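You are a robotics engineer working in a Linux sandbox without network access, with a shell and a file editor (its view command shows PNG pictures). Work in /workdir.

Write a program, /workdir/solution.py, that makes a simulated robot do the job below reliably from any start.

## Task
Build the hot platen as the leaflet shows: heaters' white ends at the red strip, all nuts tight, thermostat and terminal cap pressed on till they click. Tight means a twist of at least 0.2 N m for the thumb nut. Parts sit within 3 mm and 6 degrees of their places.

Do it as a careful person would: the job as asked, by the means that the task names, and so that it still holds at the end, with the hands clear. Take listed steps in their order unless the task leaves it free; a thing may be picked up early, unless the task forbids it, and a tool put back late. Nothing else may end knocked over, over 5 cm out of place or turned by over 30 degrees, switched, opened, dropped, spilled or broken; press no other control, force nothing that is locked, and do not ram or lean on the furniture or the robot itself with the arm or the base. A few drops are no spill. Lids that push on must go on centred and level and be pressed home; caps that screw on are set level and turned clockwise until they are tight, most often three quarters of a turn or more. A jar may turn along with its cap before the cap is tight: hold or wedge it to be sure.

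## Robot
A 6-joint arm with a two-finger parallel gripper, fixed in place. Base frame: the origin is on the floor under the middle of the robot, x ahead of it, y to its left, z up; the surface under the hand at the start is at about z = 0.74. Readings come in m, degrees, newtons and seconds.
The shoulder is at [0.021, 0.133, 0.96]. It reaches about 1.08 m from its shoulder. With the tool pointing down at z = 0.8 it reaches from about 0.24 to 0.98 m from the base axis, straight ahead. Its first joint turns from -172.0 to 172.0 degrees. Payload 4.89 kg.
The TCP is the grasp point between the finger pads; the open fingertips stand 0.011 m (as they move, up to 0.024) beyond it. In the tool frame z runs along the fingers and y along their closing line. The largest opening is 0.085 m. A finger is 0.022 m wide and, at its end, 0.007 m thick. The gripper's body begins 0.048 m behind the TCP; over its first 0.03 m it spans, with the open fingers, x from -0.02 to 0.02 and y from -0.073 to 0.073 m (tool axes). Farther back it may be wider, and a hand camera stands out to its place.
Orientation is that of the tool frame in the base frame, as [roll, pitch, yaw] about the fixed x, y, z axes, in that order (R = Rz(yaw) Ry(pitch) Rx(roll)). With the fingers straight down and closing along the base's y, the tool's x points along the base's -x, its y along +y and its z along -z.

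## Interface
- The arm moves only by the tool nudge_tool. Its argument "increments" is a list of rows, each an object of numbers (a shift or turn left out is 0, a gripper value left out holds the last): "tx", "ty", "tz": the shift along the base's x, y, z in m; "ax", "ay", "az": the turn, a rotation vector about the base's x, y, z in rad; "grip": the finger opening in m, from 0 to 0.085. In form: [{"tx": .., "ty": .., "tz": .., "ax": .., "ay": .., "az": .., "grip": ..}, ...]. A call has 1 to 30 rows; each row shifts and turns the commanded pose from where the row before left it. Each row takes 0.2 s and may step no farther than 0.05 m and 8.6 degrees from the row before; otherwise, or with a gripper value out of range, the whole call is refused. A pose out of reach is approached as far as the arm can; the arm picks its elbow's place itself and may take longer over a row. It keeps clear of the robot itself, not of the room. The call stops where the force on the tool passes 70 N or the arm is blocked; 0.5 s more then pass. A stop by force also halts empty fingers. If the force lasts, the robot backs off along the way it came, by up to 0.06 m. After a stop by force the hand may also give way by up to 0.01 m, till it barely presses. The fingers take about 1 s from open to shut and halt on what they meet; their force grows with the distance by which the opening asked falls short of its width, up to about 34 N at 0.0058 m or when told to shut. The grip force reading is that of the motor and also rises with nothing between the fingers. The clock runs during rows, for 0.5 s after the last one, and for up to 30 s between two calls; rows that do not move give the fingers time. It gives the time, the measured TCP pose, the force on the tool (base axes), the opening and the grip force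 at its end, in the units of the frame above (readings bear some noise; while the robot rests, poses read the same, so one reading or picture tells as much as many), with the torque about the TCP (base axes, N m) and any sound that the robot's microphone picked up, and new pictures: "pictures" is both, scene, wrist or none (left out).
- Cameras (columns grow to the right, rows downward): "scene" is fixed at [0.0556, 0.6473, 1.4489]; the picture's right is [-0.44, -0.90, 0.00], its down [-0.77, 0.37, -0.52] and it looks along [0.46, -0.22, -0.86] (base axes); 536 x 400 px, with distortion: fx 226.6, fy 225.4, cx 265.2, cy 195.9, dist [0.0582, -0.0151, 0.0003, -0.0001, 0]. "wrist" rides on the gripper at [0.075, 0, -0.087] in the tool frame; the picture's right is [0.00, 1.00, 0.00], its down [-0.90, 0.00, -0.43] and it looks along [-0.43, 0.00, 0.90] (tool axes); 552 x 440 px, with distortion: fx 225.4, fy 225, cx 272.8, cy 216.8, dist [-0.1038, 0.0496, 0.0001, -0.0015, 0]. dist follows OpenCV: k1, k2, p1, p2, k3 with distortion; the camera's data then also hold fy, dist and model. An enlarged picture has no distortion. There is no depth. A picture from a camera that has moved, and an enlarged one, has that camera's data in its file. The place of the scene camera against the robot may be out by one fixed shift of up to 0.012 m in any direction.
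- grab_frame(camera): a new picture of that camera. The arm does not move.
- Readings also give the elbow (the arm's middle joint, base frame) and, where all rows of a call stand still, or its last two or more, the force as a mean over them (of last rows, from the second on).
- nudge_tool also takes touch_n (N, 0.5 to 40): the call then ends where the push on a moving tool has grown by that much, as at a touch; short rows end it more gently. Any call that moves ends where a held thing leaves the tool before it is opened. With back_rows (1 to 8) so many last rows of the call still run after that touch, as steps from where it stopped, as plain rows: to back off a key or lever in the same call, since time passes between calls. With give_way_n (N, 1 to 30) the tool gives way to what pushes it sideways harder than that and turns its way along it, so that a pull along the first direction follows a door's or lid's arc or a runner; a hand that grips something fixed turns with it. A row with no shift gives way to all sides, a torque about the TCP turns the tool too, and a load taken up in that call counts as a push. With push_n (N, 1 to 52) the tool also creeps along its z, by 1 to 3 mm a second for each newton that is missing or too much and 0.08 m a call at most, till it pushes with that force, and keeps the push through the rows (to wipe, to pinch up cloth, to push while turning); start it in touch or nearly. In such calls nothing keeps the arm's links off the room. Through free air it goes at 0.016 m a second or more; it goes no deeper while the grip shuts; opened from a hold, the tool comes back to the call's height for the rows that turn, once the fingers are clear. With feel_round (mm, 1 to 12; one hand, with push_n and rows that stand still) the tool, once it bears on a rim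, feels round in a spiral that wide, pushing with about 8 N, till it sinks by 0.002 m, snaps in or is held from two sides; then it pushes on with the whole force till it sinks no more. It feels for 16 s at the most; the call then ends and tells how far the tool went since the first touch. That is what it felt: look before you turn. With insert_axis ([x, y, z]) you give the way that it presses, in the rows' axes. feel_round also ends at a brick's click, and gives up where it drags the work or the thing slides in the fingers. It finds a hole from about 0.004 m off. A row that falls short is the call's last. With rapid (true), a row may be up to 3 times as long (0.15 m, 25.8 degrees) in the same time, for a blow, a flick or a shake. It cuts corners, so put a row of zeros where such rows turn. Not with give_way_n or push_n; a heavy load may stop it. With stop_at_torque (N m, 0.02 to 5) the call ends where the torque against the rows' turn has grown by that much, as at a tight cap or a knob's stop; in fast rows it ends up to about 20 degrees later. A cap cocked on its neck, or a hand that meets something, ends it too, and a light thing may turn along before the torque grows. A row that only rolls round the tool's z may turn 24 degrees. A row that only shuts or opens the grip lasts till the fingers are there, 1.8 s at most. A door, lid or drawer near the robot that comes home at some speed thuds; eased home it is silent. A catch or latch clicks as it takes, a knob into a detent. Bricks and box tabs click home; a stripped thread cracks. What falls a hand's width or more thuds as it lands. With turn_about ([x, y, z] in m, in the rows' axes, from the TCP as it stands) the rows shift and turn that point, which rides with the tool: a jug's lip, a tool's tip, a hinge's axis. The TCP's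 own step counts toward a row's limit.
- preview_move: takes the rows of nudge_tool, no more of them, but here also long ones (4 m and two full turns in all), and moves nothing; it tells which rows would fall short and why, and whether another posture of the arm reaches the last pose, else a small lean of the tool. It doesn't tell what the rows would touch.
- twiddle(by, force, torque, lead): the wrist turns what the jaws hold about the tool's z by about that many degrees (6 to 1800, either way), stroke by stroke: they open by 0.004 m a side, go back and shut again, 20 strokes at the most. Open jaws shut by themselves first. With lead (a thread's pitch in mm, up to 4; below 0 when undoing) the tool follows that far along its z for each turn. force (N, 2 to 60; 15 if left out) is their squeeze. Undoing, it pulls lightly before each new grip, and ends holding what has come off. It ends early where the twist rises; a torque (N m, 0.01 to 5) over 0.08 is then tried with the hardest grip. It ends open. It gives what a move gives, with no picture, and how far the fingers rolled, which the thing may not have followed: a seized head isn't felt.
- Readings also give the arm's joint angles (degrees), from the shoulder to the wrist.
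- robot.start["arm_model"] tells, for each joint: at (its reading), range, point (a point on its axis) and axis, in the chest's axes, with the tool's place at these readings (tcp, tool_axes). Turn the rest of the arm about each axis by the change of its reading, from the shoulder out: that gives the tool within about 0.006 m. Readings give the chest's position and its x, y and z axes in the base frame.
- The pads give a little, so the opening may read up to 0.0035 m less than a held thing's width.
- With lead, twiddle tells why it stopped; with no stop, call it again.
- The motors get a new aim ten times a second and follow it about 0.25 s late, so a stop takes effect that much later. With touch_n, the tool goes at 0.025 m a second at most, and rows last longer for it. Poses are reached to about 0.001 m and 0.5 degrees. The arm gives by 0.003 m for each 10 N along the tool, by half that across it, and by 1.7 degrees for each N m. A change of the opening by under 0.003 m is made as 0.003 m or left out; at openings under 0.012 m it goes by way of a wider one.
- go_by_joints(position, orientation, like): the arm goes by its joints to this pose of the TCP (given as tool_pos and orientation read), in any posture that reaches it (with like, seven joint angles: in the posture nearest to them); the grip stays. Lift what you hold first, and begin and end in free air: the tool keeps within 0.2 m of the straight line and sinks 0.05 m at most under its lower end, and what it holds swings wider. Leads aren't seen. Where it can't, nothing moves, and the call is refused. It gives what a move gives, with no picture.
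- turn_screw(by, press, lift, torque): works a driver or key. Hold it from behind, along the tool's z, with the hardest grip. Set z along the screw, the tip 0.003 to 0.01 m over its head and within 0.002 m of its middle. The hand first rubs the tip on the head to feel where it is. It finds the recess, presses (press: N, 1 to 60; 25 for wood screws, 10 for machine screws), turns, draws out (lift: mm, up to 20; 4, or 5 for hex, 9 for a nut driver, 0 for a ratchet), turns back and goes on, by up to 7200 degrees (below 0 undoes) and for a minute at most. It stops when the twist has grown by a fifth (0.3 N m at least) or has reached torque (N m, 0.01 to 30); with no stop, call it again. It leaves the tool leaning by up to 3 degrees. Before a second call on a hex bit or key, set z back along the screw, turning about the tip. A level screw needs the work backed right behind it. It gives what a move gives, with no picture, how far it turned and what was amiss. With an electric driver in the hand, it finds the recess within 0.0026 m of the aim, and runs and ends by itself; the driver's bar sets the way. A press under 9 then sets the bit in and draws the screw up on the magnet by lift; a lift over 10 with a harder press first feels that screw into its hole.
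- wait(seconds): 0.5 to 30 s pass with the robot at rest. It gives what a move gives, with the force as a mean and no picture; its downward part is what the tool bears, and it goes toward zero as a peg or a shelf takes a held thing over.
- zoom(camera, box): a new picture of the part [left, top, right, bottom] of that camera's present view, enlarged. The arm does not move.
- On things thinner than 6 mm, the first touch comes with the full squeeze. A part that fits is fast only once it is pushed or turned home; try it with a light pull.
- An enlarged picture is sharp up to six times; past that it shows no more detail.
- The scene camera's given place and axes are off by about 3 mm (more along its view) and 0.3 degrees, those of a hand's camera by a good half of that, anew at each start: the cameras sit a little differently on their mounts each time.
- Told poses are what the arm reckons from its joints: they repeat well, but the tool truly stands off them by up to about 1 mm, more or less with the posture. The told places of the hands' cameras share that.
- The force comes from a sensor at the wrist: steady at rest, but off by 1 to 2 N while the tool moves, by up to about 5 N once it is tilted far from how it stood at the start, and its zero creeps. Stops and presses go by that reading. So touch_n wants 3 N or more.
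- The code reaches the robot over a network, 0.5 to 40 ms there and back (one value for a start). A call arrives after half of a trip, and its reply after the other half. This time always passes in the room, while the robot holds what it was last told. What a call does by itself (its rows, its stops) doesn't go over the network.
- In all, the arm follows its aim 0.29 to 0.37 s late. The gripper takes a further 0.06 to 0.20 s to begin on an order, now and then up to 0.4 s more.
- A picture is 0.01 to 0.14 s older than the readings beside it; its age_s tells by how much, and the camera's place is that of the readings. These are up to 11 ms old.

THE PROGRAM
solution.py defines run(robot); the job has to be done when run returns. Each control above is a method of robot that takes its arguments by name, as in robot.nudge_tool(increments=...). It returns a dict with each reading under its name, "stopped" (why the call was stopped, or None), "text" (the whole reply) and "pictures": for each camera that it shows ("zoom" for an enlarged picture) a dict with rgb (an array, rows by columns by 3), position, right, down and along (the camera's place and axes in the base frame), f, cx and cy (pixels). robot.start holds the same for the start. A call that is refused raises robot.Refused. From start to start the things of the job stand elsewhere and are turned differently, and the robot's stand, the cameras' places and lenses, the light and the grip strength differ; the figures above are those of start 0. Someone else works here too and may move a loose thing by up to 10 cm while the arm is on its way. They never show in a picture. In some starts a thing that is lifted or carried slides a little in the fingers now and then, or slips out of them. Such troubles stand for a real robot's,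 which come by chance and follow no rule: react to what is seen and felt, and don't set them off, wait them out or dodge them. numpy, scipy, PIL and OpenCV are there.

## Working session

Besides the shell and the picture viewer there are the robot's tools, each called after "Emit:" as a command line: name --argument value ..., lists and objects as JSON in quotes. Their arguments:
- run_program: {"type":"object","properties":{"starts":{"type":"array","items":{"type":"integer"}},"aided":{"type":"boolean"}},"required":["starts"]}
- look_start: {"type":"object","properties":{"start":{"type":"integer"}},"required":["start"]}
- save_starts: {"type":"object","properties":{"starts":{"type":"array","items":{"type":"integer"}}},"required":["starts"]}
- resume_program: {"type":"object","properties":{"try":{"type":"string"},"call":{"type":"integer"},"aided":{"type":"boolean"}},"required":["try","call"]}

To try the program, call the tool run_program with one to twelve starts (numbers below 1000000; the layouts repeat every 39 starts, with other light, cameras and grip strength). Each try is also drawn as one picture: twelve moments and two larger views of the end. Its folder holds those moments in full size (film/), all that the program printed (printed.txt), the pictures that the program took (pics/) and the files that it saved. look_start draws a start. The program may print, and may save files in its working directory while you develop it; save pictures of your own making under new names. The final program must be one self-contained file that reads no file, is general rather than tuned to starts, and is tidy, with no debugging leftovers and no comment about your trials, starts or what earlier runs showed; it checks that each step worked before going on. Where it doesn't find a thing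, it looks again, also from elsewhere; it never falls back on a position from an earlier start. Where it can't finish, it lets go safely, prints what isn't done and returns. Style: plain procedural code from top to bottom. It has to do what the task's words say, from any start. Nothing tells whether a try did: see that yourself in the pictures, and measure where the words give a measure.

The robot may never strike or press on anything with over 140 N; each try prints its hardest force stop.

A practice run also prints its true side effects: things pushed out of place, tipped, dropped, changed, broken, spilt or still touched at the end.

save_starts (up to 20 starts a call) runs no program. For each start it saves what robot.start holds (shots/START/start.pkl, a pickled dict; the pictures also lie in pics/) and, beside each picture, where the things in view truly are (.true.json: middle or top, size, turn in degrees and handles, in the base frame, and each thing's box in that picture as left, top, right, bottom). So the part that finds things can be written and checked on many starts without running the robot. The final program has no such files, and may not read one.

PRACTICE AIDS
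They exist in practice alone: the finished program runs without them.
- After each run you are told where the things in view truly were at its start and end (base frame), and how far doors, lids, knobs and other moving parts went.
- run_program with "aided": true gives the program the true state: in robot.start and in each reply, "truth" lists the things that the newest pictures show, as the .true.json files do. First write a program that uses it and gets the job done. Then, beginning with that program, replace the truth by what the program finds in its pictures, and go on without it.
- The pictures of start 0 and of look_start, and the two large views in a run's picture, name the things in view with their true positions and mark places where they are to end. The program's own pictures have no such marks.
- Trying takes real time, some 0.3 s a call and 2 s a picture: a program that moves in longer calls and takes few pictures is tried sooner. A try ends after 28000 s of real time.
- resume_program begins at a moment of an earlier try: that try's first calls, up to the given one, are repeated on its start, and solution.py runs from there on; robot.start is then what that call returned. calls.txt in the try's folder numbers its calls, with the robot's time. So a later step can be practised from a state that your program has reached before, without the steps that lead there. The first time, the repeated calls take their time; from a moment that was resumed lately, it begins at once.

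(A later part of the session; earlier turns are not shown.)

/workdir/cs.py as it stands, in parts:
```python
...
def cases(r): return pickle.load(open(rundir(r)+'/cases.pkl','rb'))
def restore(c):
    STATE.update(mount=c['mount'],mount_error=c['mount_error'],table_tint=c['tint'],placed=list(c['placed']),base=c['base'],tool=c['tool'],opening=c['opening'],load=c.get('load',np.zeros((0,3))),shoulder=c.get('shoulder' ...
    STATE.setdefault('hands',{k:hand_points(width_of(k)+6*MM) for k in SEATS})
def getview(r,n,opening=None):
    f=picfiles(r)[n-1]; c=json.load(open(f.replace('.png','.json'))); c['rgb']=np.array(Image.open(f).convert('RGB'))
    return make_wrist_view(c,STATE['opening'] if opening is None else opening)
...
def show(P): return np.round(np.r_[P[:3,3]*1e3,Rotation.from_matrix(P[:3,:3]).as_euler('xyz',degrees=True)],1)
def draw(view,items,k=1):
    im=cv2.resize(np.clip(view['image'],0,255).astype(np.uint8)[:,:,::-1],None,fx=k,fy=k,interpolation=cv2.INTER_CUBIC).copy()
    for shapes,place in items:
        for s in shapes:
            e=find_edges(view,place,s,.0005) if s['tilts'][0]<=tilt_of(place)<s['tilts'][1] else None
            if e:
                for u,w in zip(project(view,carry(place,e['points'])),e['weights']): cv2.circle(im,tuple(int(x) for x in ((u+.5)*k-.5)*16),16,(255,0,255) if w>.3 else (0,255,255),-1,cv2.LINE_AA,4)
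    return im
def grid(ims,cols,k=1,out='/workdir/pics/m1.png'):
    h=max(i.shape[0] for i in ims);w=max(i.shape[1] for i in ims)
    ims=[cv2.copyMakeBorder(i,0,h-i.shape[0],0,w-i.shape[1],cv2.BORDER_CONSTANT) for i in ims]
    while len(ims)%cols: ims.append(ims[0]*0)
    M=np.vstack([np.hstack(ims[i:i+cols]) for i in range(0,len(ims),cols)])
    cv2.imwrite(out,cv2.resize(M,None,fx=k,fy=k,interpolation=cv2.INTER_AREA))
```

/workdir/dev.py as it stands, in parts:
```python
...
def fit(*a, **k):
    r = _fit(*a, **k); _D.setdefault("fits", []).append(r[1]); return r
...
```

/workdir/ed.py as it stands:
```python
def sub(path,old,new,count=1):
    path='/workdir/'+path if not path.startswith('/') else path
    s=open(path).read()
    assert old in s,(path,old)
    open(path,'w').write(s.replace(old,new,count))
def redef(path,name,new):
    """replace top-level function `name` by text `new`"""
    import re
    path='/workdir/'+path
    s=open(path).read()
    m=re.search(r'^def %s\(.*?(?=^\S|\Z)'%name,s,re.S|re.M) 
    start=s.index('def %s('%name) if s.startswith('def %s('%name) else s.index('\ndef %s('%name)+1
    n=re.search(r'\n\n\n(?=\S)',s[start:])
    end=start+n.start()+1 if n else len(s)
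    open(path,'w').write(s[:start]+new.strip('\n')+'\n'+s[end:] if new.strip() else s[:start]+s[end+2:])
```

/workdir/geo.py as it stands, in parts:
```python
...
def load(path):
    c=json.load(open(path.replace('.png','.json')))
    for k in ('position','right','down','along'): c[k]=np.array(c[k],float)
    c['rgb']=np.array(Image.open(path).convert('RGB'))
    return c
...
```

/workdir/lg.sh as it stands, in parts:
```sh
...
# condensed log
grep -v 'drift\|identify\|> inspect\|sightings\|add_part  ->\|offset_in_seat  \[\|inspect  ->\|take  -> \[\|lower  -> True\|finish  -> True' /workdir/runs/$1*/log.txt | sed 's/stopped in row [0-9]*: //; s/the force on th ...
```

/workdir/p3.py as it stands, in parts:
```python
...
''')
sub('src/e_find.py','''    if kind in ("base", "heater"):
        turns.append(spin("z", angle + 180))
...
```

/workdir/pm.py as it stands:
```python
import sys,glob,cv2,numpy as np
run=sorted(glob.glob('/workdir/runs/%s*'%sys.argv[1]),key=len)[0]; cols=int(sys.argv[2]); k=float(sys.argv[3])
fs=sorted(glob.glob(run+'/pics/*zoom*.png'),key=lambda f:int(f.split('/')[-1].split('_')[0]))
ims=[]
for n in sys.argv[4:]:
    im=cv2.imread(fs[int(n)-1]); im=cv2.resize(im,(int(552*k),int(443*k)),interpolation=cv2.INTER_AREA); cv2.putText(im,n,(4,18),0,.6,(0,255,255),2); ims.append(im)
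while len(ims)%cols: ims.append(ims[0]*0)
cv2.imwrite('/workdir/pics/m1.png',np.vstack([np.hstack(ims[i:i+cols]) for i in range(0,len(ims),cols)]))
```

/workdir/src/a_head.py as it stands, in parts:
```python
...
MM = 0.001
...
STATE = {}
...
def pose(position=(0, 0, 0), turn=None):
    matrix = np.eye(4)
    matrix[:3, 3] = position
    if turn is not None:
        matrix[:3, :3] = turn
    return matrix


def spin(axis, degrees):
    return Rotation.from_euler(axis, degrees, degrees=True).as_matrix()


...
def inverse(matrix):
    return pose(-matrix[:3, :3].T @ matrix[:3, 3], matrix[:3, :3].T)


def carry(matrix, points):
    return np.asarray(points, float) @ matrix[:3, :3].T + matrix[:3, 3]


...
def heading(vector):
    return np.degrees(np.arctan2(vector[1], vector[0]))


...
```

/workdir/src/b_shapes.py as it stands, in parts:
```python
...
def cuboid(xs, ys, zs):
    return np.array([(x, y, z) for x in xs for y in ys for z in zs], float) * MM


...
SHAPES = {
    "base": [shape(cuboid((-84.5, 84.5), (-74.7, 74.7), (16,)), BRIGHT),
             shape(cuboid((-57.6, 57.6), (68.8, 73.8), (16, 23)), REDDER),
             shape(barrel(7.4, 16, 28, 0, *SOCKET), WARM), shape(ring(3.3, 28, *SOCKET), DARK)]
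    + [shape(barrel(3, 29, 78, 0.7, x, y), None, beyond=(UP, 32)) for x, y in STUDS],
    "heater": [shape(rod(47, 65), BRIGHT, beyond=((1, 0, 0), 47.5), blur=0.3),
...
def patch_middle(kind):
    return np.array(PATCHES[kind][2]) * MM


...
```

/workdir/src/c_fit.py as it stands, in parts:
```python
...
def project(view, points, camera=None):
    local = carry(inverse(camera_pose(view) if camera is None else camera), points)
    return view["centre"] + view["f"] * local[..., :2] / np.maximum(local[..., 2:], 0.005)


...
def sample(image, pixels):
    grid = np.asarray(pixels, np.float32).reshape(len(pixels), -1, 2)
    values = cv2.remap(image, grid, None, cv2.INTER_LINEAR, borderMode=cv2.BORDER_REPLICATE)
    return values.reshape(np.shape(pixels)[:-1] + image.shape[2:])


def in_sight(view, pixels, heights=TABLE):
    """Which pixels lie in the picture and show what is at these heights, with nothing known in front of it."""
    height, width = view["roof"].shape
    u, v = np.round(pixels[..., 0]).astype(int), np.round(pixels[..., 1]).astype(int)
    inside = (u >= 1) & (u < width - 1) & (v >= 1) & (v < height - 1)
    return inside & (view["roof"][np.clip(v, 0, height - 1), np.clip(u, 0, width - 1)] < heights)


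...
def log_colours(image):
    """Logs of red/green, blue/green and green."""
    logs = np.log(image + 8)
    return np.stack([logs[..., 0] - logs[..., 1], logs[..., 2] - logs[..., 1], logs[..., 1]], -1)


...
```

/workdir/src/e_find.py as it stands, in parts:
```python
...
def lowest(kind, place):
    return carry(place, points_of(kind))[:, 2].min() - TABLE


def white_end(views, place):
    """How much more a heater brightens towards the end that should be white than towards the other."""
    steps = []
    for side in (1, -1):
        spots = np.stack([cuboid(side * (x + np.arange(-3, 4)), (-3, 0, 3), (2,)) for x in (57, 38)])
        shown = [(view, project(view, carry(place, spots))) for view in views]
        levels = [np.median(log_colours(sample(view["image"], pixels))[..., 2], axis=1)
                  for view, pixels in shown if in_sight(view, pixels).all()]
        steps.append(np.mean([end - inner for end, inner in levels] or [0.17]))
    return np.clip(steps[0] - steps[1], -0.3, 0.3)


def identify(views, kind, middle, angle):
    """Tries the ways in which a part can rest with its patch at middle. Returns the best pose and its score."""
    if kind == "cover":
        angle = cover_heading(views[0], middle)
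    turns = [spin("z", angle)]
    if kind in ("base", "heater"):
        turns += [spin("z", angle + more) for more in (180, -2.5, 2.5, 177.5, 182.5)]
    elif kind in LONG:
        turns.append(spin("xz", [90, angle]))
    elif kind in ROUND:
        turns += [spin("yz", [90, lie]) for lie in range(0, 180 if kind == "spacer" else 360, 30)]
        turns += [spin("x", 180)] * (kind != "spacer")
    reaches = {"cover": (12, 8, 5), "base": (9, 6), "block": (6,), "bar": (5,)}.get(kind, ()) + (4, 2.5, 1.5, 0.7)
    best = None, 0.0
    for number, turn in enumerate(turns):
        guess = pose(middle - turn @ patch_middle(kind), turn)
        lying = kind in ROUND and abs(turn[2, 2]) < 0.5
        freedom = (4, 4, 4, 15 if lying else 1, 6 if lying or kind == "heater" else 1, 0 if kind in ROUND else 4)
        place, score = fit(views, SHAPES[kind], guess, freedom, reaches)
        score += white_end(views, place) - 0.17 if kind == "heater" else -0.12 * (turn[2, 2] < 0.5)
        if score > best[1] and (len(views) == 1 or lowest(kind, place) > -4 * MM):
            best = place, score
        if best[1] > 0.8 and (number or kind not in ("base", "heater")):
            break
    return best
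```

```bash
cd /workdir && cat > p4.py <<'E'
from ed import *
redef('src/e_find.py','white_end','''
def white_end(views, place):
    """How much brighter a heater is at the end that should be white than anywhere along the rest of it."""
    lengths = np.arange(-60, 62, 3)
    spots = np.stack([cuboid((x,), range(-4, 5, 2), (2,)) for x in lengths])
    steps = []
    for view in views:
        pixels = project(view, carry(place, spots))
        levels = log_colours(sample(view["image"], pixels))[..., 2].mean(1)
        white, steel = (levels[in_sight(view, pixels).all(1) & part] for part in (lengths > 50, lengths < 43))
        if len(white) > 1 and len(steel) > 8:
            steps.append(np.median(white) - np.percentile(steel, 90))
    return np.clip(np.mean(steps or [0.25]), -0.3, 0.45)
''')
sub('src/e_find.py','white_end(views, place) - 0.17','white_end(views, place) - 0.3')
E
python p4.py; cat > t11.py <<'E'
exec(open('cs.py').read())
D=pickle.load(open('/tmp/heaters.pkl','rb')); R={True:[],False:[]}
for r,p,true,P,V,S in D:
    STATE.update(S); R[true].append([identify(V,'heater',P[:3,3],heading(P[:3,0]))[1],identify(V[:1],'heater',P[:3,3],heading(P[:3,0]))[1]])
for t in R: print(t,len(R[t]),np.nanpercentile(R[t],[0,10,50,90,100],axis=0).T)
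E
python t11.py; grep -v drift runs/018_start7/log.txt | grep " p8[4-9] \| p90 " | sed 's/  */ /g; s/stopped in row [0-9]*: //' | cut -c1-150 ; python pm.py 018_start7 4 0.6 84 85 87 89; cp pics/m1.png pics/a.png; python pm.py 018_start17 4 0.6 85 86 88 90;  python -c "
import cv2,numpy as np
cv2.imwrite('pics/m1.png',np.vstack([cv2.imread('pics/a.png'),cv2.imread('pics/m1.png')]))"
```

```text
True 40 [[0.66 0.77 0.89 1.02 1.07]
 [0.71 0.77 0.9  1.   1.07]]
False 59 [[0.   0.   0.14 0.22 0.45]
 [0.   0.08 0.25 0.44 0.67]]
 324 c211 p84 refit -> ([611.1 611.3 740.1 -0. 0. 0. ],1) 
 324 c211 p84 vs truth [0.1 0.3 0.1] tilt 0 0.0
 329 c214 p84 take -> [ 0.7 -0. 32. 180. -0.2 0. ] 
 334 c218 p85 measure_held [ 5.3 0.3 27.5 -180. 13.3 0. ] d[ 4.6 -0.3 4.4 0. -13.5 -0. ] best 0.63 of 8
 334 c218 p85 vs truth [-1.8 -1.8 4.5] tilt 1 13.1
 334 c219 p86 track_base [ 0. -0.1 0. 0. -0. -0. ] best 0.88 of 1
 334 c219 p86 aim_at [0. 0. 0. 0. 0. 0.] best 0.00 of 0
 339 c223 p87 measure_held [ 5.4 0.2 27.7 -180. 13.3 0. ] d[ 0.1 0.1 -0.1 -0. -0. 0. ] best 0.74 of 2
 339 c223 p87 vs truth [-2.6 -2.9 3. ] tilt 13 0.2
 339 c224 p88 track_base [ 0.1 -0.2 0. 0. -0. -0. ] best 0.80 of 1
 339 c224 p88 aim_at [0. 0. 0. 0. 0. 0.] best 0.00 of 0
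 342 c226 p88 line_up -> ([ 5.4 0.2 27.7 -180. 13.3 0. ],[ 508.3 536.1 794.1 180. 13.3 -135.1]) 
 342 c226 p88 start [ -0.3 0. 10.7 -179.9 13.6 -135.2]
 344 c227 p88 . nudge_tool {'touch_n': 4} [-0.3 0. 10.7] F [0.7, -0.2, 0.1] 0.0158 the force on the tool changed by as much as was asked; th
 345 c228 p88 . nudge_tool {'touch_n': 5} [-0.4 -0.1 10.7] F [0.6, 0.0, 0.3] 0.0158 the force on the tool changed by as much as was asked; th
 346 c229 p88 . nudge_tool {'push_n': 5} [-0.4 -0.1 10.7] F [-0.5, -0.8, 6.4] [-0.14, -0.85, 4.81] 0.0158 
 364 c231 p88 . nudge_tool {'push_n': 8, 'feel_round': 1.5} [0.6 1. 9.3] F [-2.2, -0.5, 5.9] [0.76, -0.76, 7.62] 0.0158 
 367 c234 p88 . nudge_tool {'touch_n': 5} [1.4 1.2 9.2] F [0.3, -0.1, -0.2] 0.0158 the force on the tool changed by as much as was asked; th
 368 c235 p88 . nudge_tool {'push_n': 5} [1.4 1.1 9.2] F [-0.7, -1.0, 6.0] [-0.51, -1.18, 4.89] 0.0158 
 386 c237 p88 . nudge_tool {'push_n': 8, 'feel_round': 3} [-2.1 -1.3 4. ] F [3.5, 2.2, 9.2] [0.4, -0.24, 7.34] 0.0158 
 388 c239 p88 . nudge_tool {'touch_n': 5} [-2.4 -1.5 4.2] F [1.7, 2.0, 0.1] 0.0158 the force on the tool changed by as much as was asked; th
 390 c240 p88 . nudge_tool {'push_n': 8} [-2.7 -1.8 3.9] F [2.9, 3.1, 10.6] [2.83, 3.18, 7.89] 0.0158 
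 408 c242 p88 . nudge_tool {'push_n': 8, 'feel_round': 1.5} [-3.1 -2. 4. ] F [1.8, -1.6, 9.0] [1.65, 1.56, 7.64] 0.0158 
 410 c244 p88 . nudge_tool {'touch_n': 5} [-3.2 -1.9 4.4] F [1.7, -0.5, 1.4] 0.0158 the force on the tool changed by as much as was asked; th
 411 c245 p88 . nudge_tool {'push_n': 16} [-3.2 -1.8 4.1] F [2.1, -1.1, 16.1] [2.01, -1.86, 12.11] 0.0158 
 413 c247 p88 lower -> False 
 419 c252 p89 measure_held [ 4.4 0.2 28.2 -180. 13.6 0. ] d[-1. 0. -0.3 0. -0.2 -0. ] best 0.84 of 2
 419 c252 p89 vs truth [-1.7 -1.6 2.5] tilt 2 0.1
 419 c253 p90 track_base [-0.4 -0.2 0. 0. -0. -0.1] best 0.80 of 1
 419 c253 p90 aim_at [0. 0. 0. 0. 0. 0.] best 0.00 of 0
 422 c255 p90 line_up -> ([ 4.4 0.2 28.2 -180. 13.6 0. ],[ 507.1 535.4 794.4 180. 13.6 -135.1]) 
 422 c255 p90 start [ -0.3 -0.2 10.5 -179.9 13.4 -134.9]
 424 c256 p90 . nudge_tool {'touch_n': 4} [-0.5 -0.4 8.1] F [-1.0, -1.3, 1.3] 0.0155 the force on the tool changed by as much as was asked; th
 425 c257 p90 . nudge_tool {'touch_n': 5} [-0.6 -0.5 8. ] F [0.1, -0.1, 0.2] 0.0155 the force on the tool changed by as much as was asked; th
 426 c258 p90 . nudge_tool {'push_n': 5} [-0.7 -0.6 8. ] F [-2.3, -5.1, 6.1] [-2.02, -4.43, 4.68] 0.0155 
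 445 c261 p90 . nudge_tool {'push_n': 8, 'feel_round': 1.5} [-1.1 -0.6 3.6] F [-0.3, -2.5, 9.5] [-0.23, -1.75, 7.45] 0.0155 
 446 c262 p90 lower -> True 
 447 c263 p90 . nudge_tool {'push_n': 22} [-1.1 -0.7 3.4] F [-3.4, -4.3, 22.2] [-2.36, -3.39, 16.03] 0.0155 
 450 c266 p90 . nudge_tool {'push_n': 36} [-1.3 -1.1 2.4] F [-6.3, -7.3, 30.8] [-4.25, -5.43, 21.99] 0.0155 snap 
 451 c267 p90 . nudge_tool {} [-1.3 -1. 2.5] F [-1.0, -1.6, 8.3] 0.0155 
```

View /workdir/pics/m1.png

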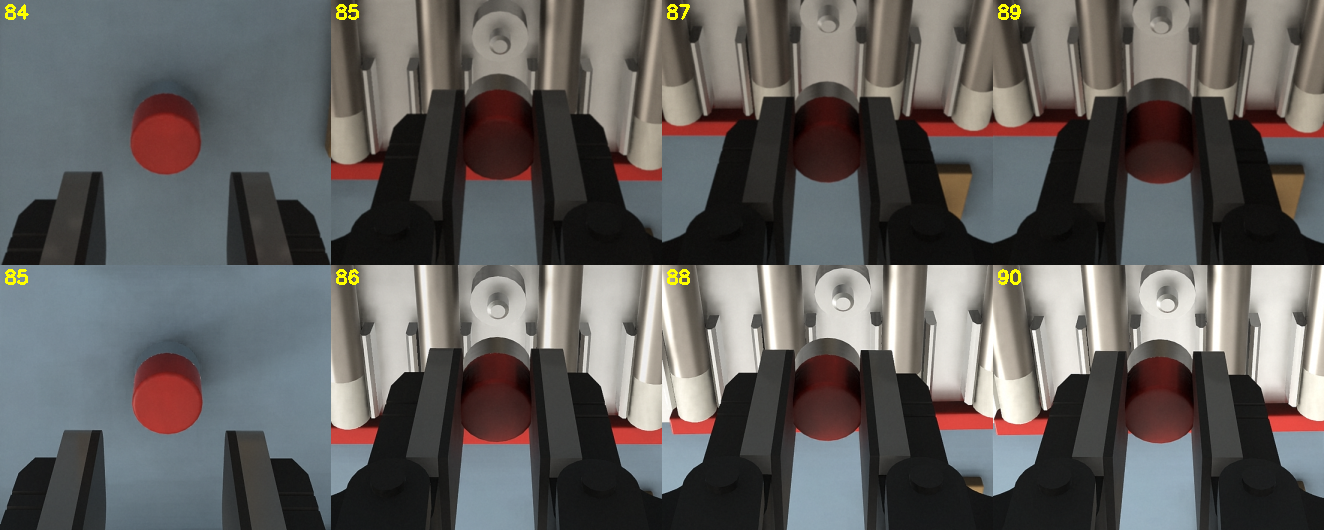

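```bash
cd /workdir && cat > t12.py <<'E'
exec(open('cs.py').read())
MID = dict(heater=0, sensor=14.5, bar=5, block=6, cover=27.5, spacer=7, thermostat=9, cap=9, nut=7.5)
for s in (1,2,3,4,7,10,14,17):
    r='018_start%d'%s; print('\n==',s,end=' ')
    prev=None
    for c in cases(r):
        if c['name']=='measure_held' and c['truth']:
            restore(c); k,h=c['args']; v=getview(r,c['pic']); m=[0,0,MID[k]*MM]
            t=carry(inverse(v['tool']),c['truth']['centre']); d=(t-carry(h,m))*1e3; e=(carry(c['result'],m)-carry(h,m))*1e3
            if np.abs(d).max()>1.6 or np.abs(e).max()>1.6: print('\n  p%d'%c['pic'],k,'true',d.round(1),'tilt',c['truth'].get('tilt'),'est',e.round(1),show(inverse(h)@c['result'])[3:],end='')
E
python t12.py; for s in 3 10 14; do grep -B3 -A3 "left the" runs/018_start$s/log.txt | grep -v "drift\|vs truth" | sed 's/  */ /g' | cut -c1-190; done
```

```text
== 1 
== 2 
  p24 heater true [-1.6  0.3 -0.9] tilt 18 est [-0.2 -0.6  0.8] [-0.   4.1 -0.2]
  p31 heater true [-0.6 -0.3 -3.9] tilt 14 est [-1.1 -0.6 -0.4] [ 0.  -0.4 -0.1]
== 3 
  p119 block true [-0.4 -0.4  1.5] tilt 2 est [-0.  -0.6  2. ] [ 0.2 -2.5 -0.1]
== 4 
== 7 
  p85 thermostat true [-0.   0.3  0.4] tilt 1 est [ 2.5  0.3 -4.2] [  0.  -13.5  -0. ]
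  p87 thermostat true [-3.   0.1  3.9] tilt 13 est [ 0.1 -0.1  0.1] [-0. -0.  0.]
  p89 thermostat true [-2.6 -0.1  3.5] tilt 2 est [-1.  -0.   0.5] [ 0.  -0.2 -0. ]
== 10 
  p125 spacer true [ 0.2  0.  -1.7] tilt 0 est [-0.8 -0.3 -0.6] [0. 0. 0.]
== 14 
  p50 heater true [-0.1 -0.4 -1.7] tilt 1 est [ 0.3  0.  -0.2] [-0.  -0.1 -0. ]
== 17 
  p40 heater true [-0.8  0.2 -1.7] tilt 1 est [-0.  -0.4  0.1] [ 0.   0.4 -0.1]
  p86 thermostat true [-0.8 -0.3 -0.1] tilt 0 est [ 1.8 -0.2 -2.9] [ 0.1  3.2 -0. ]
  p88 thermostat true [-2.6 -0.3  3.4] tilt 0 est [ 0.  -0.   0.3] [0.1 0.  0. ]
  p90 thermostat true [-2.9 -0.   2.5] tilt 1 est [-0.4 -0.   0.2] [0.1 0.  0. ]
  p97 sensor true [-7.4 -0.1 -7.6] tilt 179 est [ 0.2 -0.   0. ] [ 0.  -0.1 -0. ] 206 c128 p47 refit -> ([471.8 648. 757.8 -0. -0. 46.2],0.722) 
 212 c131 p47 take -> [ 0. -0. 20.7 180. 0.1 180. ] 
 214 c132 p47 . nudge_tool {} [-59.6 75.6 77.1] F [0.4, -1.3, 0.3] 0.0 stopped in row 7: the held thing left the tool; the commanded pose is now t
 214 c132 p47 line_up -> ([ 0. -0. 20.7 180. 0.1 180. ],None) 
 217 c134 p47 add_part -> None 
--
 1438 c645 p198 > add_part nut [564.7 303.9 740. 0. 0. 0. ] ({},{})
 1438 c645 p198 plan_grasp -> (1.54,[ 564.7 303.9 770.1 -180. 0. -135. ],0,[ 479. 466.6 837.7 -180. 0. -134.9]) 
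 1447 c649 p199 refit -> ([564.9 303.7 740. 0. 0. 0. ],1) 
 1452 c652 p199 . nudge_tool {} [-14.7 -62. -37.6] F [-0.9, -0.2, -0.8] [-1.02, -0.22, -0.48] 0.0 stopped in row 4: the held thing left the tool; the commanded pose is now t
 1452 c652 p199 take -> [ -0.2 -0. 29.9 180. -0.2 0. ] 
 1455 c654 p199 add_part -> None 
 393 c247 p82 refit -> ([434.7 888.4 739.8 0. 0.1 176.3],1) 
 398 c250 p82 take -> [ 18.6 0. 37.9 180. 19.8 180. ] 
 400 c251 p82 . nudge_tool {} [-131.1 32.6 79.4] F [0.7, -0.4, 0.4] 0.0 stopped in row 10: the held thing left the tool; the commanded pose is now 
 400 c251 p82 line_up -> ([ 18.6 0. 37.9 180. 19.8 180. ],None) 
 404 c253 p82 add_part -> None 
--
 678 c428 p139 plan_grasp -> (3.48,[ 926.5 325.1 798.5 -180. 5. -165. ],0,[ 567.9 521.7 839.3 -180. 5. -33.8]) 
 686 c432 p140 refit -> ([ 927.2 325.9 739.9 -0. 0.2 -176.8],0.976) 
 691 c435 p140 . nudge_tool {} [ 446.6 -212.9 9.9] F [0.9, 0.2, 1.1] [1.01, 0.25, -0.47] 0.0 stopped in row 4: the held thing left the tool; the commanded pose is now t
 691 c435 p140 take -> [ 3.5 0. 58.3 -179.1 4.9 11.9] 
 694 c437 p140 add_part -> None 
--
 746 c469 p148 > add_part nut [709.2 445.8 740. 0. 0. -0. ] ({},{})
 746 c469 p148 plan_grasp -> (0.873,[ 709.2 445.8 770.1 180. 0. -150. ],0,[ 553.9 610.3 837.9 -180. -0. -90.7]) 
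 755 c473 p149 refit -> ([708.7 445.9 740. -0. -0. 0.1],0.982) 
 760 c476 p149 . nudge_tool {} [141.2 -76.3 -39.6] F [1.4, 0.8, 0.8] [1.22, 0.57, 0.48] 0.0 stopped in row 4: the held thing left the tool; the commanded pose is now t
 760 c476 p149 take -> [ -0.2 0. 29.5 180. -0.1 180. ] 
 763 c478 p149 add_part -> None 
 473 c310 p98 refit -> ([973.3 69. 740. 0.1 -0. 0. ],0.986) 
 478 c313 p98 take -> [ 0.8 0. 27.3 180. -4.9 180. ] 
 480 c314 p98 . nudge_tool {} [176.5 -17.2 59.5] F [0.1, 0.3, -0.3] 0.0 stopped in row 4: the held thing left the tool; the commanded pose is now t
 480 c314 p98 line_up -> ([ 0.8 0. 27.3 180. -4.9 180. ],None) 
 482 c316 p98 add_part -> None 
 487 c318 p99 recover_base -> True 
```

```bash
cd /workdir && for s in 3 17; do grep -v "drift\|identify\|sightings\|aim_at\|track_base" runs/018_start$s/log.txt | tail -24 | head -21| sed 's/  */ /g; s/stopped in row [0-9]*: //; s/the force on the tool changed.*/TOUCH/; s/nudge_tool//' | cut -c1-150; done; grep -h "offset_in_seat cap\|push_n.: [235][260]}" runs/018*/log.txt | sed 's/  */ /g' | cut -c1-120
```

```text
 1687 c711 p216 start [ 0.2 0. 13.4 180. -0.3 -149.8]
 1690 c713 p216 .  {'touch_n': 5} [0.2 0. 2. ] F [-1.1, -0.6, 0.5] 0.0237 TOUCH
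 1690 c713 p216 lower -> True 
 1691 c714 p216 .  {'push_n': 22} [0.3 0. 1.6] F [-6.4, -4.4, 22.2] [-4.93, -3.21, 16.0] 0.0237 
 1694 c717 p216 .  {'push_n': 36} [ 1. 0. -3.] F [-3.1, -2.1, 22.5] [-3.94, -2.61, 17.55] 0.0237 
 1696 c718 p216 .  {} [ 0.6 -0.1 -2.9] F [0.9, 0.1, 8.4] 0.0237 
 1698 c720 p216 .  {'push_n': 50} [ 1.1 0.3 -4.9] F [-4.7, -4.5, 34.6] [-3.41, -2.67, 23.46] 0.0237 
 1699 c721 p216 .  {} [ 1.1 0.3 -4.8] F [0.3, -0.9, 12.1] 0.0237 
 1700 c722 p216 .  {} [ 0.6 0.1 -4.8] F [0.7, -0.5, 6.8] 0.0237 
 1703 c726 p218 offset_in_seat cap (0,55,73,0) 0.003 -> [-0.4 -0.3 1.8 0.2 -0. -0. ] 
 1703 c726 p218 offset_in_seat best 1.00 of 2
 1703 c726 p218 vs truth [-0.4 -0.9 0.4] tilt 0 0.2
 1708 c729 p218 .  {'touch_n': 5} [-0.8 -0.3 14.4] F [-1.4, -0.5, 1.3] 0.0 TOUCH
 1710 c730 p218 .  {'push_n': 22} [-0.3 -0.2 14. ] F [-3.1, -0.7, 20.0] [-3.29, -1.48, 15.24] 0.0 
 1711 c731 p218 .  {} [-0.3 -0.5 14.3] F [-0.3, -0.1, 6.1] 0.0 
 1713 c733 p218 .  {'push_n': 36} [-0.9 -0.5 13. ] F [-6.6, -3.1, 31.2] [-4.65, -2.53, 22.01] 0.0 snap 
 1714 c734 p218 .  {} [-0.8 -0.5 13.2] F [-2.4, -1.5, 9.3] 0.0 
 1718 c737 p218 press_on_top -> None 
 1718 c739 p220 offset_in_seat cap (0,55,73,0) 0 -> [-0.2 -0.1 0.8 0.1 0.1 0. ] 
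 1718 c739 p220 offset_in_seat best 1.00 of 2
 1718 c739 p220 vs truth [ 0.3 -0.6 0.3] tilt 0 0.1
 1873 c747 p209 measure_held [ -0.6 -0.3 28.6 180. -0.1 180. ] d[-0.2 -0.3 -0.1 -0. -0. 0. ] best 0.99 of 2
 1873 c747 p209 vs truth [-1.1 -0.8 -0.7] tilt 0 0.3
 1881 c754 p211 line_up -> ([ -0.6 -0.3 28.6 180. -0.1 180. ],[ 456.7 560.1 840.6 180. 0.1 -134.7]) 
 1881 c754 p211 start [ -0.4 0.1 13.1 -179.8 0.3 -134.8]
 1884 c756 p211 .  {'touch_n': 5} [-0. -0.2 1.7] F [0.7, -0.5, 0.9] 0.024 TOUCH
 1884 c756 p211 lower -> True 
 1885 c757 p211 .  {'push_n': 22} [ 0.1 -0.3 1.3] F [-2.8, -4.8, 21.3] [-1.86, -3.86, 16.03] 0.024 
 1888 c760 p211 .  {'push_n': 36} [ 0.8 0.3 -3.7] F [-1.3, -2.6, 22.0] [-1.34, -3.01, 17.29] 0.0232 
 1891 c763 p211 .  {'push_n': 50} [ 0.8 0.7 -4.8] F [-3.7, -4.2, 37.1] [-1.95, -2.88, 24.23] 0.0236 
 1892 c764 p211 .  {} [ 0.5 0.7 -4.5] F [2.4, -0.1, 9.4] 0.0236 
 1896 c769 p213 offset_in_seat cap (0,55,73,0) 0.003 -> [-0.2 -0.4 1.2 0.2 -0.1 -0. ] 
 1896 c769 p213 offset_in_seat best 1.00 of 2
 1896 c769 p213 vs truth [-0.9 -1.1 -0.7] tilt 0 0.2
 1901 c772 p213 .  {'touch_n': 5} [ 0.2 -0.3 14.6] F [1.0, -0.2, 0.8] 0.0 TOUCH
 1903 c773 p213 .  {'push_n': 22} [ 0.7 0.2 14.2] F [-1.9, -3.0, 20.7] [-1.27, -2.46, 15.55] 0.0 
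 1906 c776 p213 .  {'push_n': 36} [ 0.3 0.1 13.2] F [-2.6, -5.1, 31.4] [-1.68, -3.49, 22.0] 0.0 snap 
 1906 c777 p213 .  {} [ 0.4 0.1 13.4] F [-0.5, -2.0, 7.1] 0.0 
 1910 c780 p213 press_on_top -> None 
 1910 c782 p215 offset_in_seat cap (0,55,73,0) 0 -> [-0.2 -0.2 0.3 0.1 -0.1 0. ] 
 1910 c782 p215 offset_in_seat best 1.00 of 2
 1910 c782 p215 vs truth [-0.5 -0.6 -0.7] tilt 0 0.1
 283 c187 p59 . nudge_tool {'push_n': 22} [0.4 0.3 1.1] F [-5.2, -0.8, 20.8] [-4.15, -1.34, 16.52] 0.0161 
 286 c190 p59 . nudge_tool {'push_n': 36} [ 0.1 0.2 -0. ] F [-8.8, -2.3, 32.0] [-6.51, -2.16, 22.86] 0.0161 snap 
 1515 c613 p179 . nudge_tool {'push_n': 22} [0.6 0.1 0.8] F [-4.5, -3.3, 21.2] [-3.22, -2.54, 16.37] 0.0235 
 1518 c616 p179 . nudge_tool {'push_n': 36} [-0. -0. -0.3] F [-7.8, -5.1, 31.4] [-5.71, -3.62, 22.91] 0.0235 snap 
 1522 c622 p181 offset_in_seat cap (0,55,73,0) 0 -> [-0.1 -0. 0.2 0.2 0. 0. ] 
 263 c170 p58 . nudge_tool {'push_n': 22} [0.6 0.5 0.9] F [-3.0, -3.4, 21.9] [-2.15, -2.62, 17.35] 0.0159 
 1652 c648 p196 . nudge_tool {'push_n': 22} [0.6 0.3 0.7] F [-2.9, -3.0, 21.5] [-1.84, -2.31, 15.31] 0.0235 
 1657 c652 p196 . nudge_tool {'push_n': 36} [ 0.7 0.7 -3.6] F [-3.4, -1.0, 24.4] [-2.63, -1.57, 17.27] 0.0235 snap 
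 1662 c658 p198 offset_in_seat cap (0,55,73,0) 0 -> [-0.1 -0.1 -0. 0.2 -0.1 0. ] 
 269 c176 p58 . nudge_tool {'push_n': 22} [-0. 0.3 0.6] F [-5.6, -0.1, 19.9] [-4.3, 0.36, 15.15] 0.0156 snap 
 1534 c619 p182 . nudge_tool {'push_n': 22} [-0. 0.1 -0.1] F [-5.2, -0.9, 19.7] [-3.09, -0.52, 15.1] 0.0236 snap 
 1539 c626 p184 offset_in_seat cap (0,55,73,0) 0 -> [ 0.1 -0.1 -0.2 0.2 -0.1 -0. ] 
 547 c308 p91 . nudge_tool {'push_n': 22} [-1.6 -1.2 2.7] F [-1.3, -9.0, 20.0] [-0.29, -7.4, 14.93] 0.0156 snap 
 1885 c757 p211 . nudge_tool {'push_n': 22} [ 0.1 -0.3 1.3] F [-2.8, -4.8, 21.3] [-1.86, -3.86, 16.03] 0.024 
 1888 c760 p211 . nudge_tool {'push_n': 36} [ 0.8 0.3 -3.7] F [-1.3, -2.6, 22.0] [-1.34, -3.01, 17.29] 0.0232 
 1891 c763 p211 . nudge_tool {'push_n': 50} [ 0.8 0.7 -4.8] F [-3.7, -4.2, 37.1] [-1.95, -2.88, 24.23] 0.0236 
 1896 c769 p213 offset_in_seat cap (0,55,73,0) 0.003 -> [-0.2 -0.4 1.2 0.2 -0.1 -0. ] 
 1903 c773 p213 . nudge_tool {'push_n': 22} [ 0.7 0.2 14.2] F [-1.9, -3.0, 20.7] [-1.27, -2.46, 15.55] 0.0 
 1906 c776 p213 . nudge_tool {'push_n': 36} [ 0.3 0.1 13.2] F [-2.6, -5.1, 31.4] [-1.68, -3.49, 22.0] 0.0 snap 
 1910 c782 p215 offset_in_seat cap (0,55,73,0) 0 -> [-0.2 -0.2 0.3 0.1 -0.1 0. ] 
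 437 c270 p92 . nudge_tool {'push_n': 22} [0. 0. 0.7] F [-4.5, -3.5, 19.5] [-3.74, -2.74, 14.85] 0.0156 snap 
 1691 c714 p216 . nudge_tool {'push_n': 22} [0.3 0. 1.6] F [-6.4, -4.4, 22.2] [-4.93, -3.21, 16.0] 0.0237 
 1694 c717 p216 . nudge_tool {'push_n': 36} [ 1. 0. -3.] F [-3.1, -2.1, 22.5] [-3.94, -2.61, 17.55] 0.0237 
 1698 c720 p216 . nudge_tool {'push_n': 50} [ 1.1 0.3 -4.9] F [-4.7, -4.5, 34.6] [-3.41, -2.67, 23.46] 0.0237 
 1703 c726 p218 offset_in_seat cap (0,55,73,0) 0.003 -> [-0.4 -0.3 1.8 0.2 -0. -0. ] 
 1710 c730 p218 . nudge_tool {'push_n': 22} [-0.3 -0.2 14. ] F [-3.1, -0.7, 20.0] [-3.29, -1.48, 15.24] 0.0 
 1713 c733 p218 . nudge_tool {'push_n': 36} [-0.9 -0.5 13. ] F [-6.6, -3.1, 31.2] [-4.65, -2.53, 22.01] 0.0 snap 
 1718 c739 p220 offset_in_seat cap (0,55,73,0) 0 -> [-0.2 -0.1 0.8 0.1 0.1 0. ] 
 225 c150 p51 . nudge_tool {'push_n': 22} [0.8 0.2 0.7] F [-3.6, 1.3, 20.5] [-2.79, 1.09, 15.56] 0.016 
 228 c153 p51 . nudge_tool {'push_n': 36} [ 0.8 0. -3.1] F [-2.7, 2.2, 25.2] [-2.93, 1.28, 19.3] 0.016 snap 
 1526 c605 p181 . nudge_tool {'push_n': 22} [ 1. -0.1 0.6] F [-2.5, -0.5, 20.0] [-2.75, -0.37, 15.42] 0.024 
 1529 c608 p181 . nudge_tool {'push_n': 36} [ 1. -0.3 -3.6] F [-3.2, -0.1, 23.9] [-3.26, -0.63, 19.61] 0.024 snap 
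 1534 c614 p183 offset_in_seat cap (0,55,73,0) 0 -> [ 0.2 0. -0.1 0.1 -0. -0. ] 
 447 c263 p90 . nudge_tool {'push_n': 22} [-1.1 -0.7 3.4] F [-3.4, -4.3, 22.2] [-2.36, -3.39, 16.03] 0.0155 
 450 c266 p90 . nudge_tool {'push_n': 36} [-1.3 -1.1 2.4] F [-6.3, -7.3, 30.8] [-4.25, -5.43, 21.99] 0.0155 snap 
 1722 c693 p215 . nudge_tool {'push_n': 22} [0.8 0.6 0.8] F [-3.2, -3.5, 21.8] [-2.49, -3.13, 15.75] 0.0238 
 1726 c696 p215 . nudge_tool {'push_n': 36} [ 0.3 0.2 -0.5] F [-4.9, -2.9, 31.3] [-2.93, -3.11, 21.2] 0.0238 snap 
 1731 c702 p217 offset_in_seat cap (0,55,73,0) 0 -> [-0. -0. -0. 0.1 -0. 0. ] 
```

```bash
cd /workdir && grep -v "drift\|identify\|sightings\|aim_at\|track_base" runs/018_start17/log.txt | grep " p9[4-9] \| p100 " | sed 's/  */ /g; s/stopped in row [0-9]*: //; s/the force on the tool changed.*/TOUCH/; s/nudge_tool//' | cut -c1-150; python pm.py 018_start17 4 0.6 94 95 96 97 98 99 100 107;  cp pics/m1.png pics/a.png; python pm.py 018_start1 4 0.6 134 135 136 137; python -c "
import cv2,numpy as np
cv2.imwrite('pics/m1.png',np.vstack([cv2.imread('pics/a.png'),cv2.imread('pics/m1.png')]))"
```

```text
 559 c317 p95 inspect -> ([271.7 548. 747.7 175. 89. 5. ],({},{})) 
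 559 c317 p95 vs truth [10.4 1.4 1.4] tilt 90 91.0
 559 c317 p95 > add_part sensor [271.7 548. 747.7 175. 89. 5. ] ({},{})
 559 c317 p95 plan_grasp -> (12.8,[234.4 541.4 764.7 180. -55. 10. ],0,[ 391.9 497.1 793.6 -180. 36. -134.1]) 
 566 c321 p96 refit -> ([271. 549.3 747.7 172.1 89. 5. ],0.63) 
 566 c321 p96 vs truth [9.9 2.1 1.4] tilt 90 91.0
 571 c324 p96 take -> [ 7.7 0. 40.3 180. -36. 180. ] 
 580 c328 p97 measure_held [ 7.8 -0. 40.3 -180. -35.9 -180. ] d[-0.1 -0. -0.1 0. -0.1 -0. ] best 0.55 of 8
 580 c328 p97 vs truth [ -1.3 -1.1 -10.6] tilt 179 0.2
 582 c330 p98 line_up -> ([ 7.8 -0. 40.3 -180. -35.9 -180. ],[ 392.1 497.5 793.3 -180. 35.9 -134.1]) 
 582 c330 p98 start [ -0. -0.2 15.3 -179.7 36.1 -133.9]
 585 c332 p98 lower -> True 
 588 c336 p100 offset_in_seat sensor (0,-20,17,0) 0 -> [ 0.1 0. -0.8 -0.3 0.1 0. ] 
 588 c336 p100 offset_in_seat best 0.64 of 2
 588 c336 p100 vs truth [ -1.7 -1.2 -12.3] tilt 180 0.3
 588 c336 p100 finish -> True 
 588 c336 p100 add_part -> True 
 588 c336 p100 > inspect bar [239 615 752]
```

View /workdir/pics/m1.png

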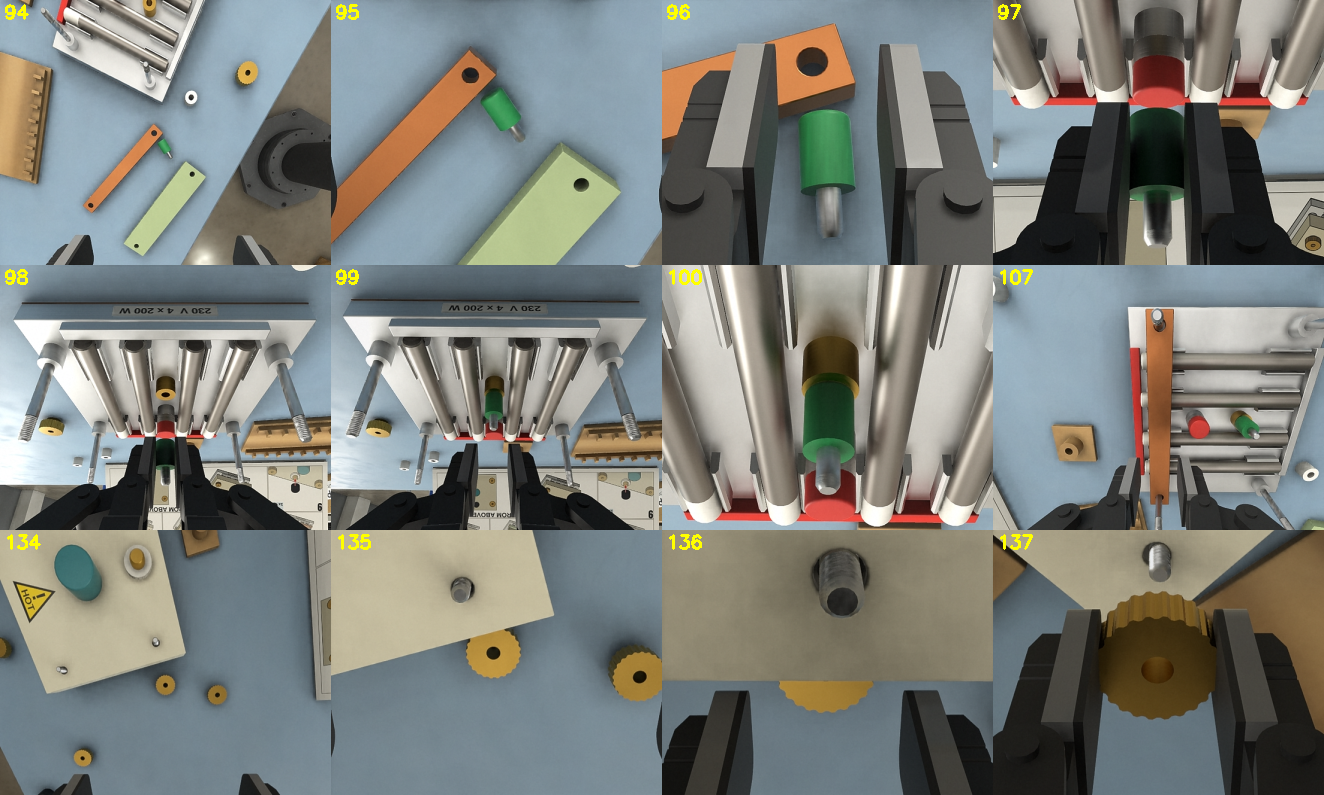

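```bash
cd /workdir && grep "identify" runs/018_start17/log.txt | grep " p95 " ; cat > t13.py <<'E'
exec(open('cs.py').read())
r='018_start17'
c=[c for c in cases(r) if c['pic']==95][0]; restore(c); V=[getview(r,94),getview(r,95)]
m=carry(c['result'],patch_middle('sensor')); ims=[]
for lie in range(0,360,30):
    turn=spin('yz',[90,lie]); P,s=fit(V,SHAPES['sensor'],pose(m-turn@patch_middle('sensor'),turn),(4,4,4,15,6,0),(4,2.5,1.5,.7))
    print(lie,'%.2f'%s,'%.0f'%heading(P[:3,2]),'%.1f'%(lowest('sensor',P)*1e3),end=' | ')
    if lie in (0,180): ims.append(draw(V[1],[(SHAPES['sensor'],P)],2)[150:650,300:900])
grid(ims,2)
E
python t13.py
```

```text
   559 c317 p95  identify ([271.7 548. 747.7 175. 89. 5. ],0.582)
   559 c317 p95  identify ([254.1 544.9 737.4 -0. 0.1 -0. ],0.301)
0 0.63 8 -1.0 | 30 0.56 23 -0.8 | 60 0.28 58 0.6 | 90 0.21 86 0.1 | 120 0.18 117 1.6 | 150 0.34 155 0.6 | 180 0.63 -171 0.4 | 210 0.69 -162 0.4 | 240 0.28 -119 0.3 | 270 0.28 -96 -1.4 | 300 0.17 -57 -1.6 | 330 0.24 -31 -0.7 | 
```

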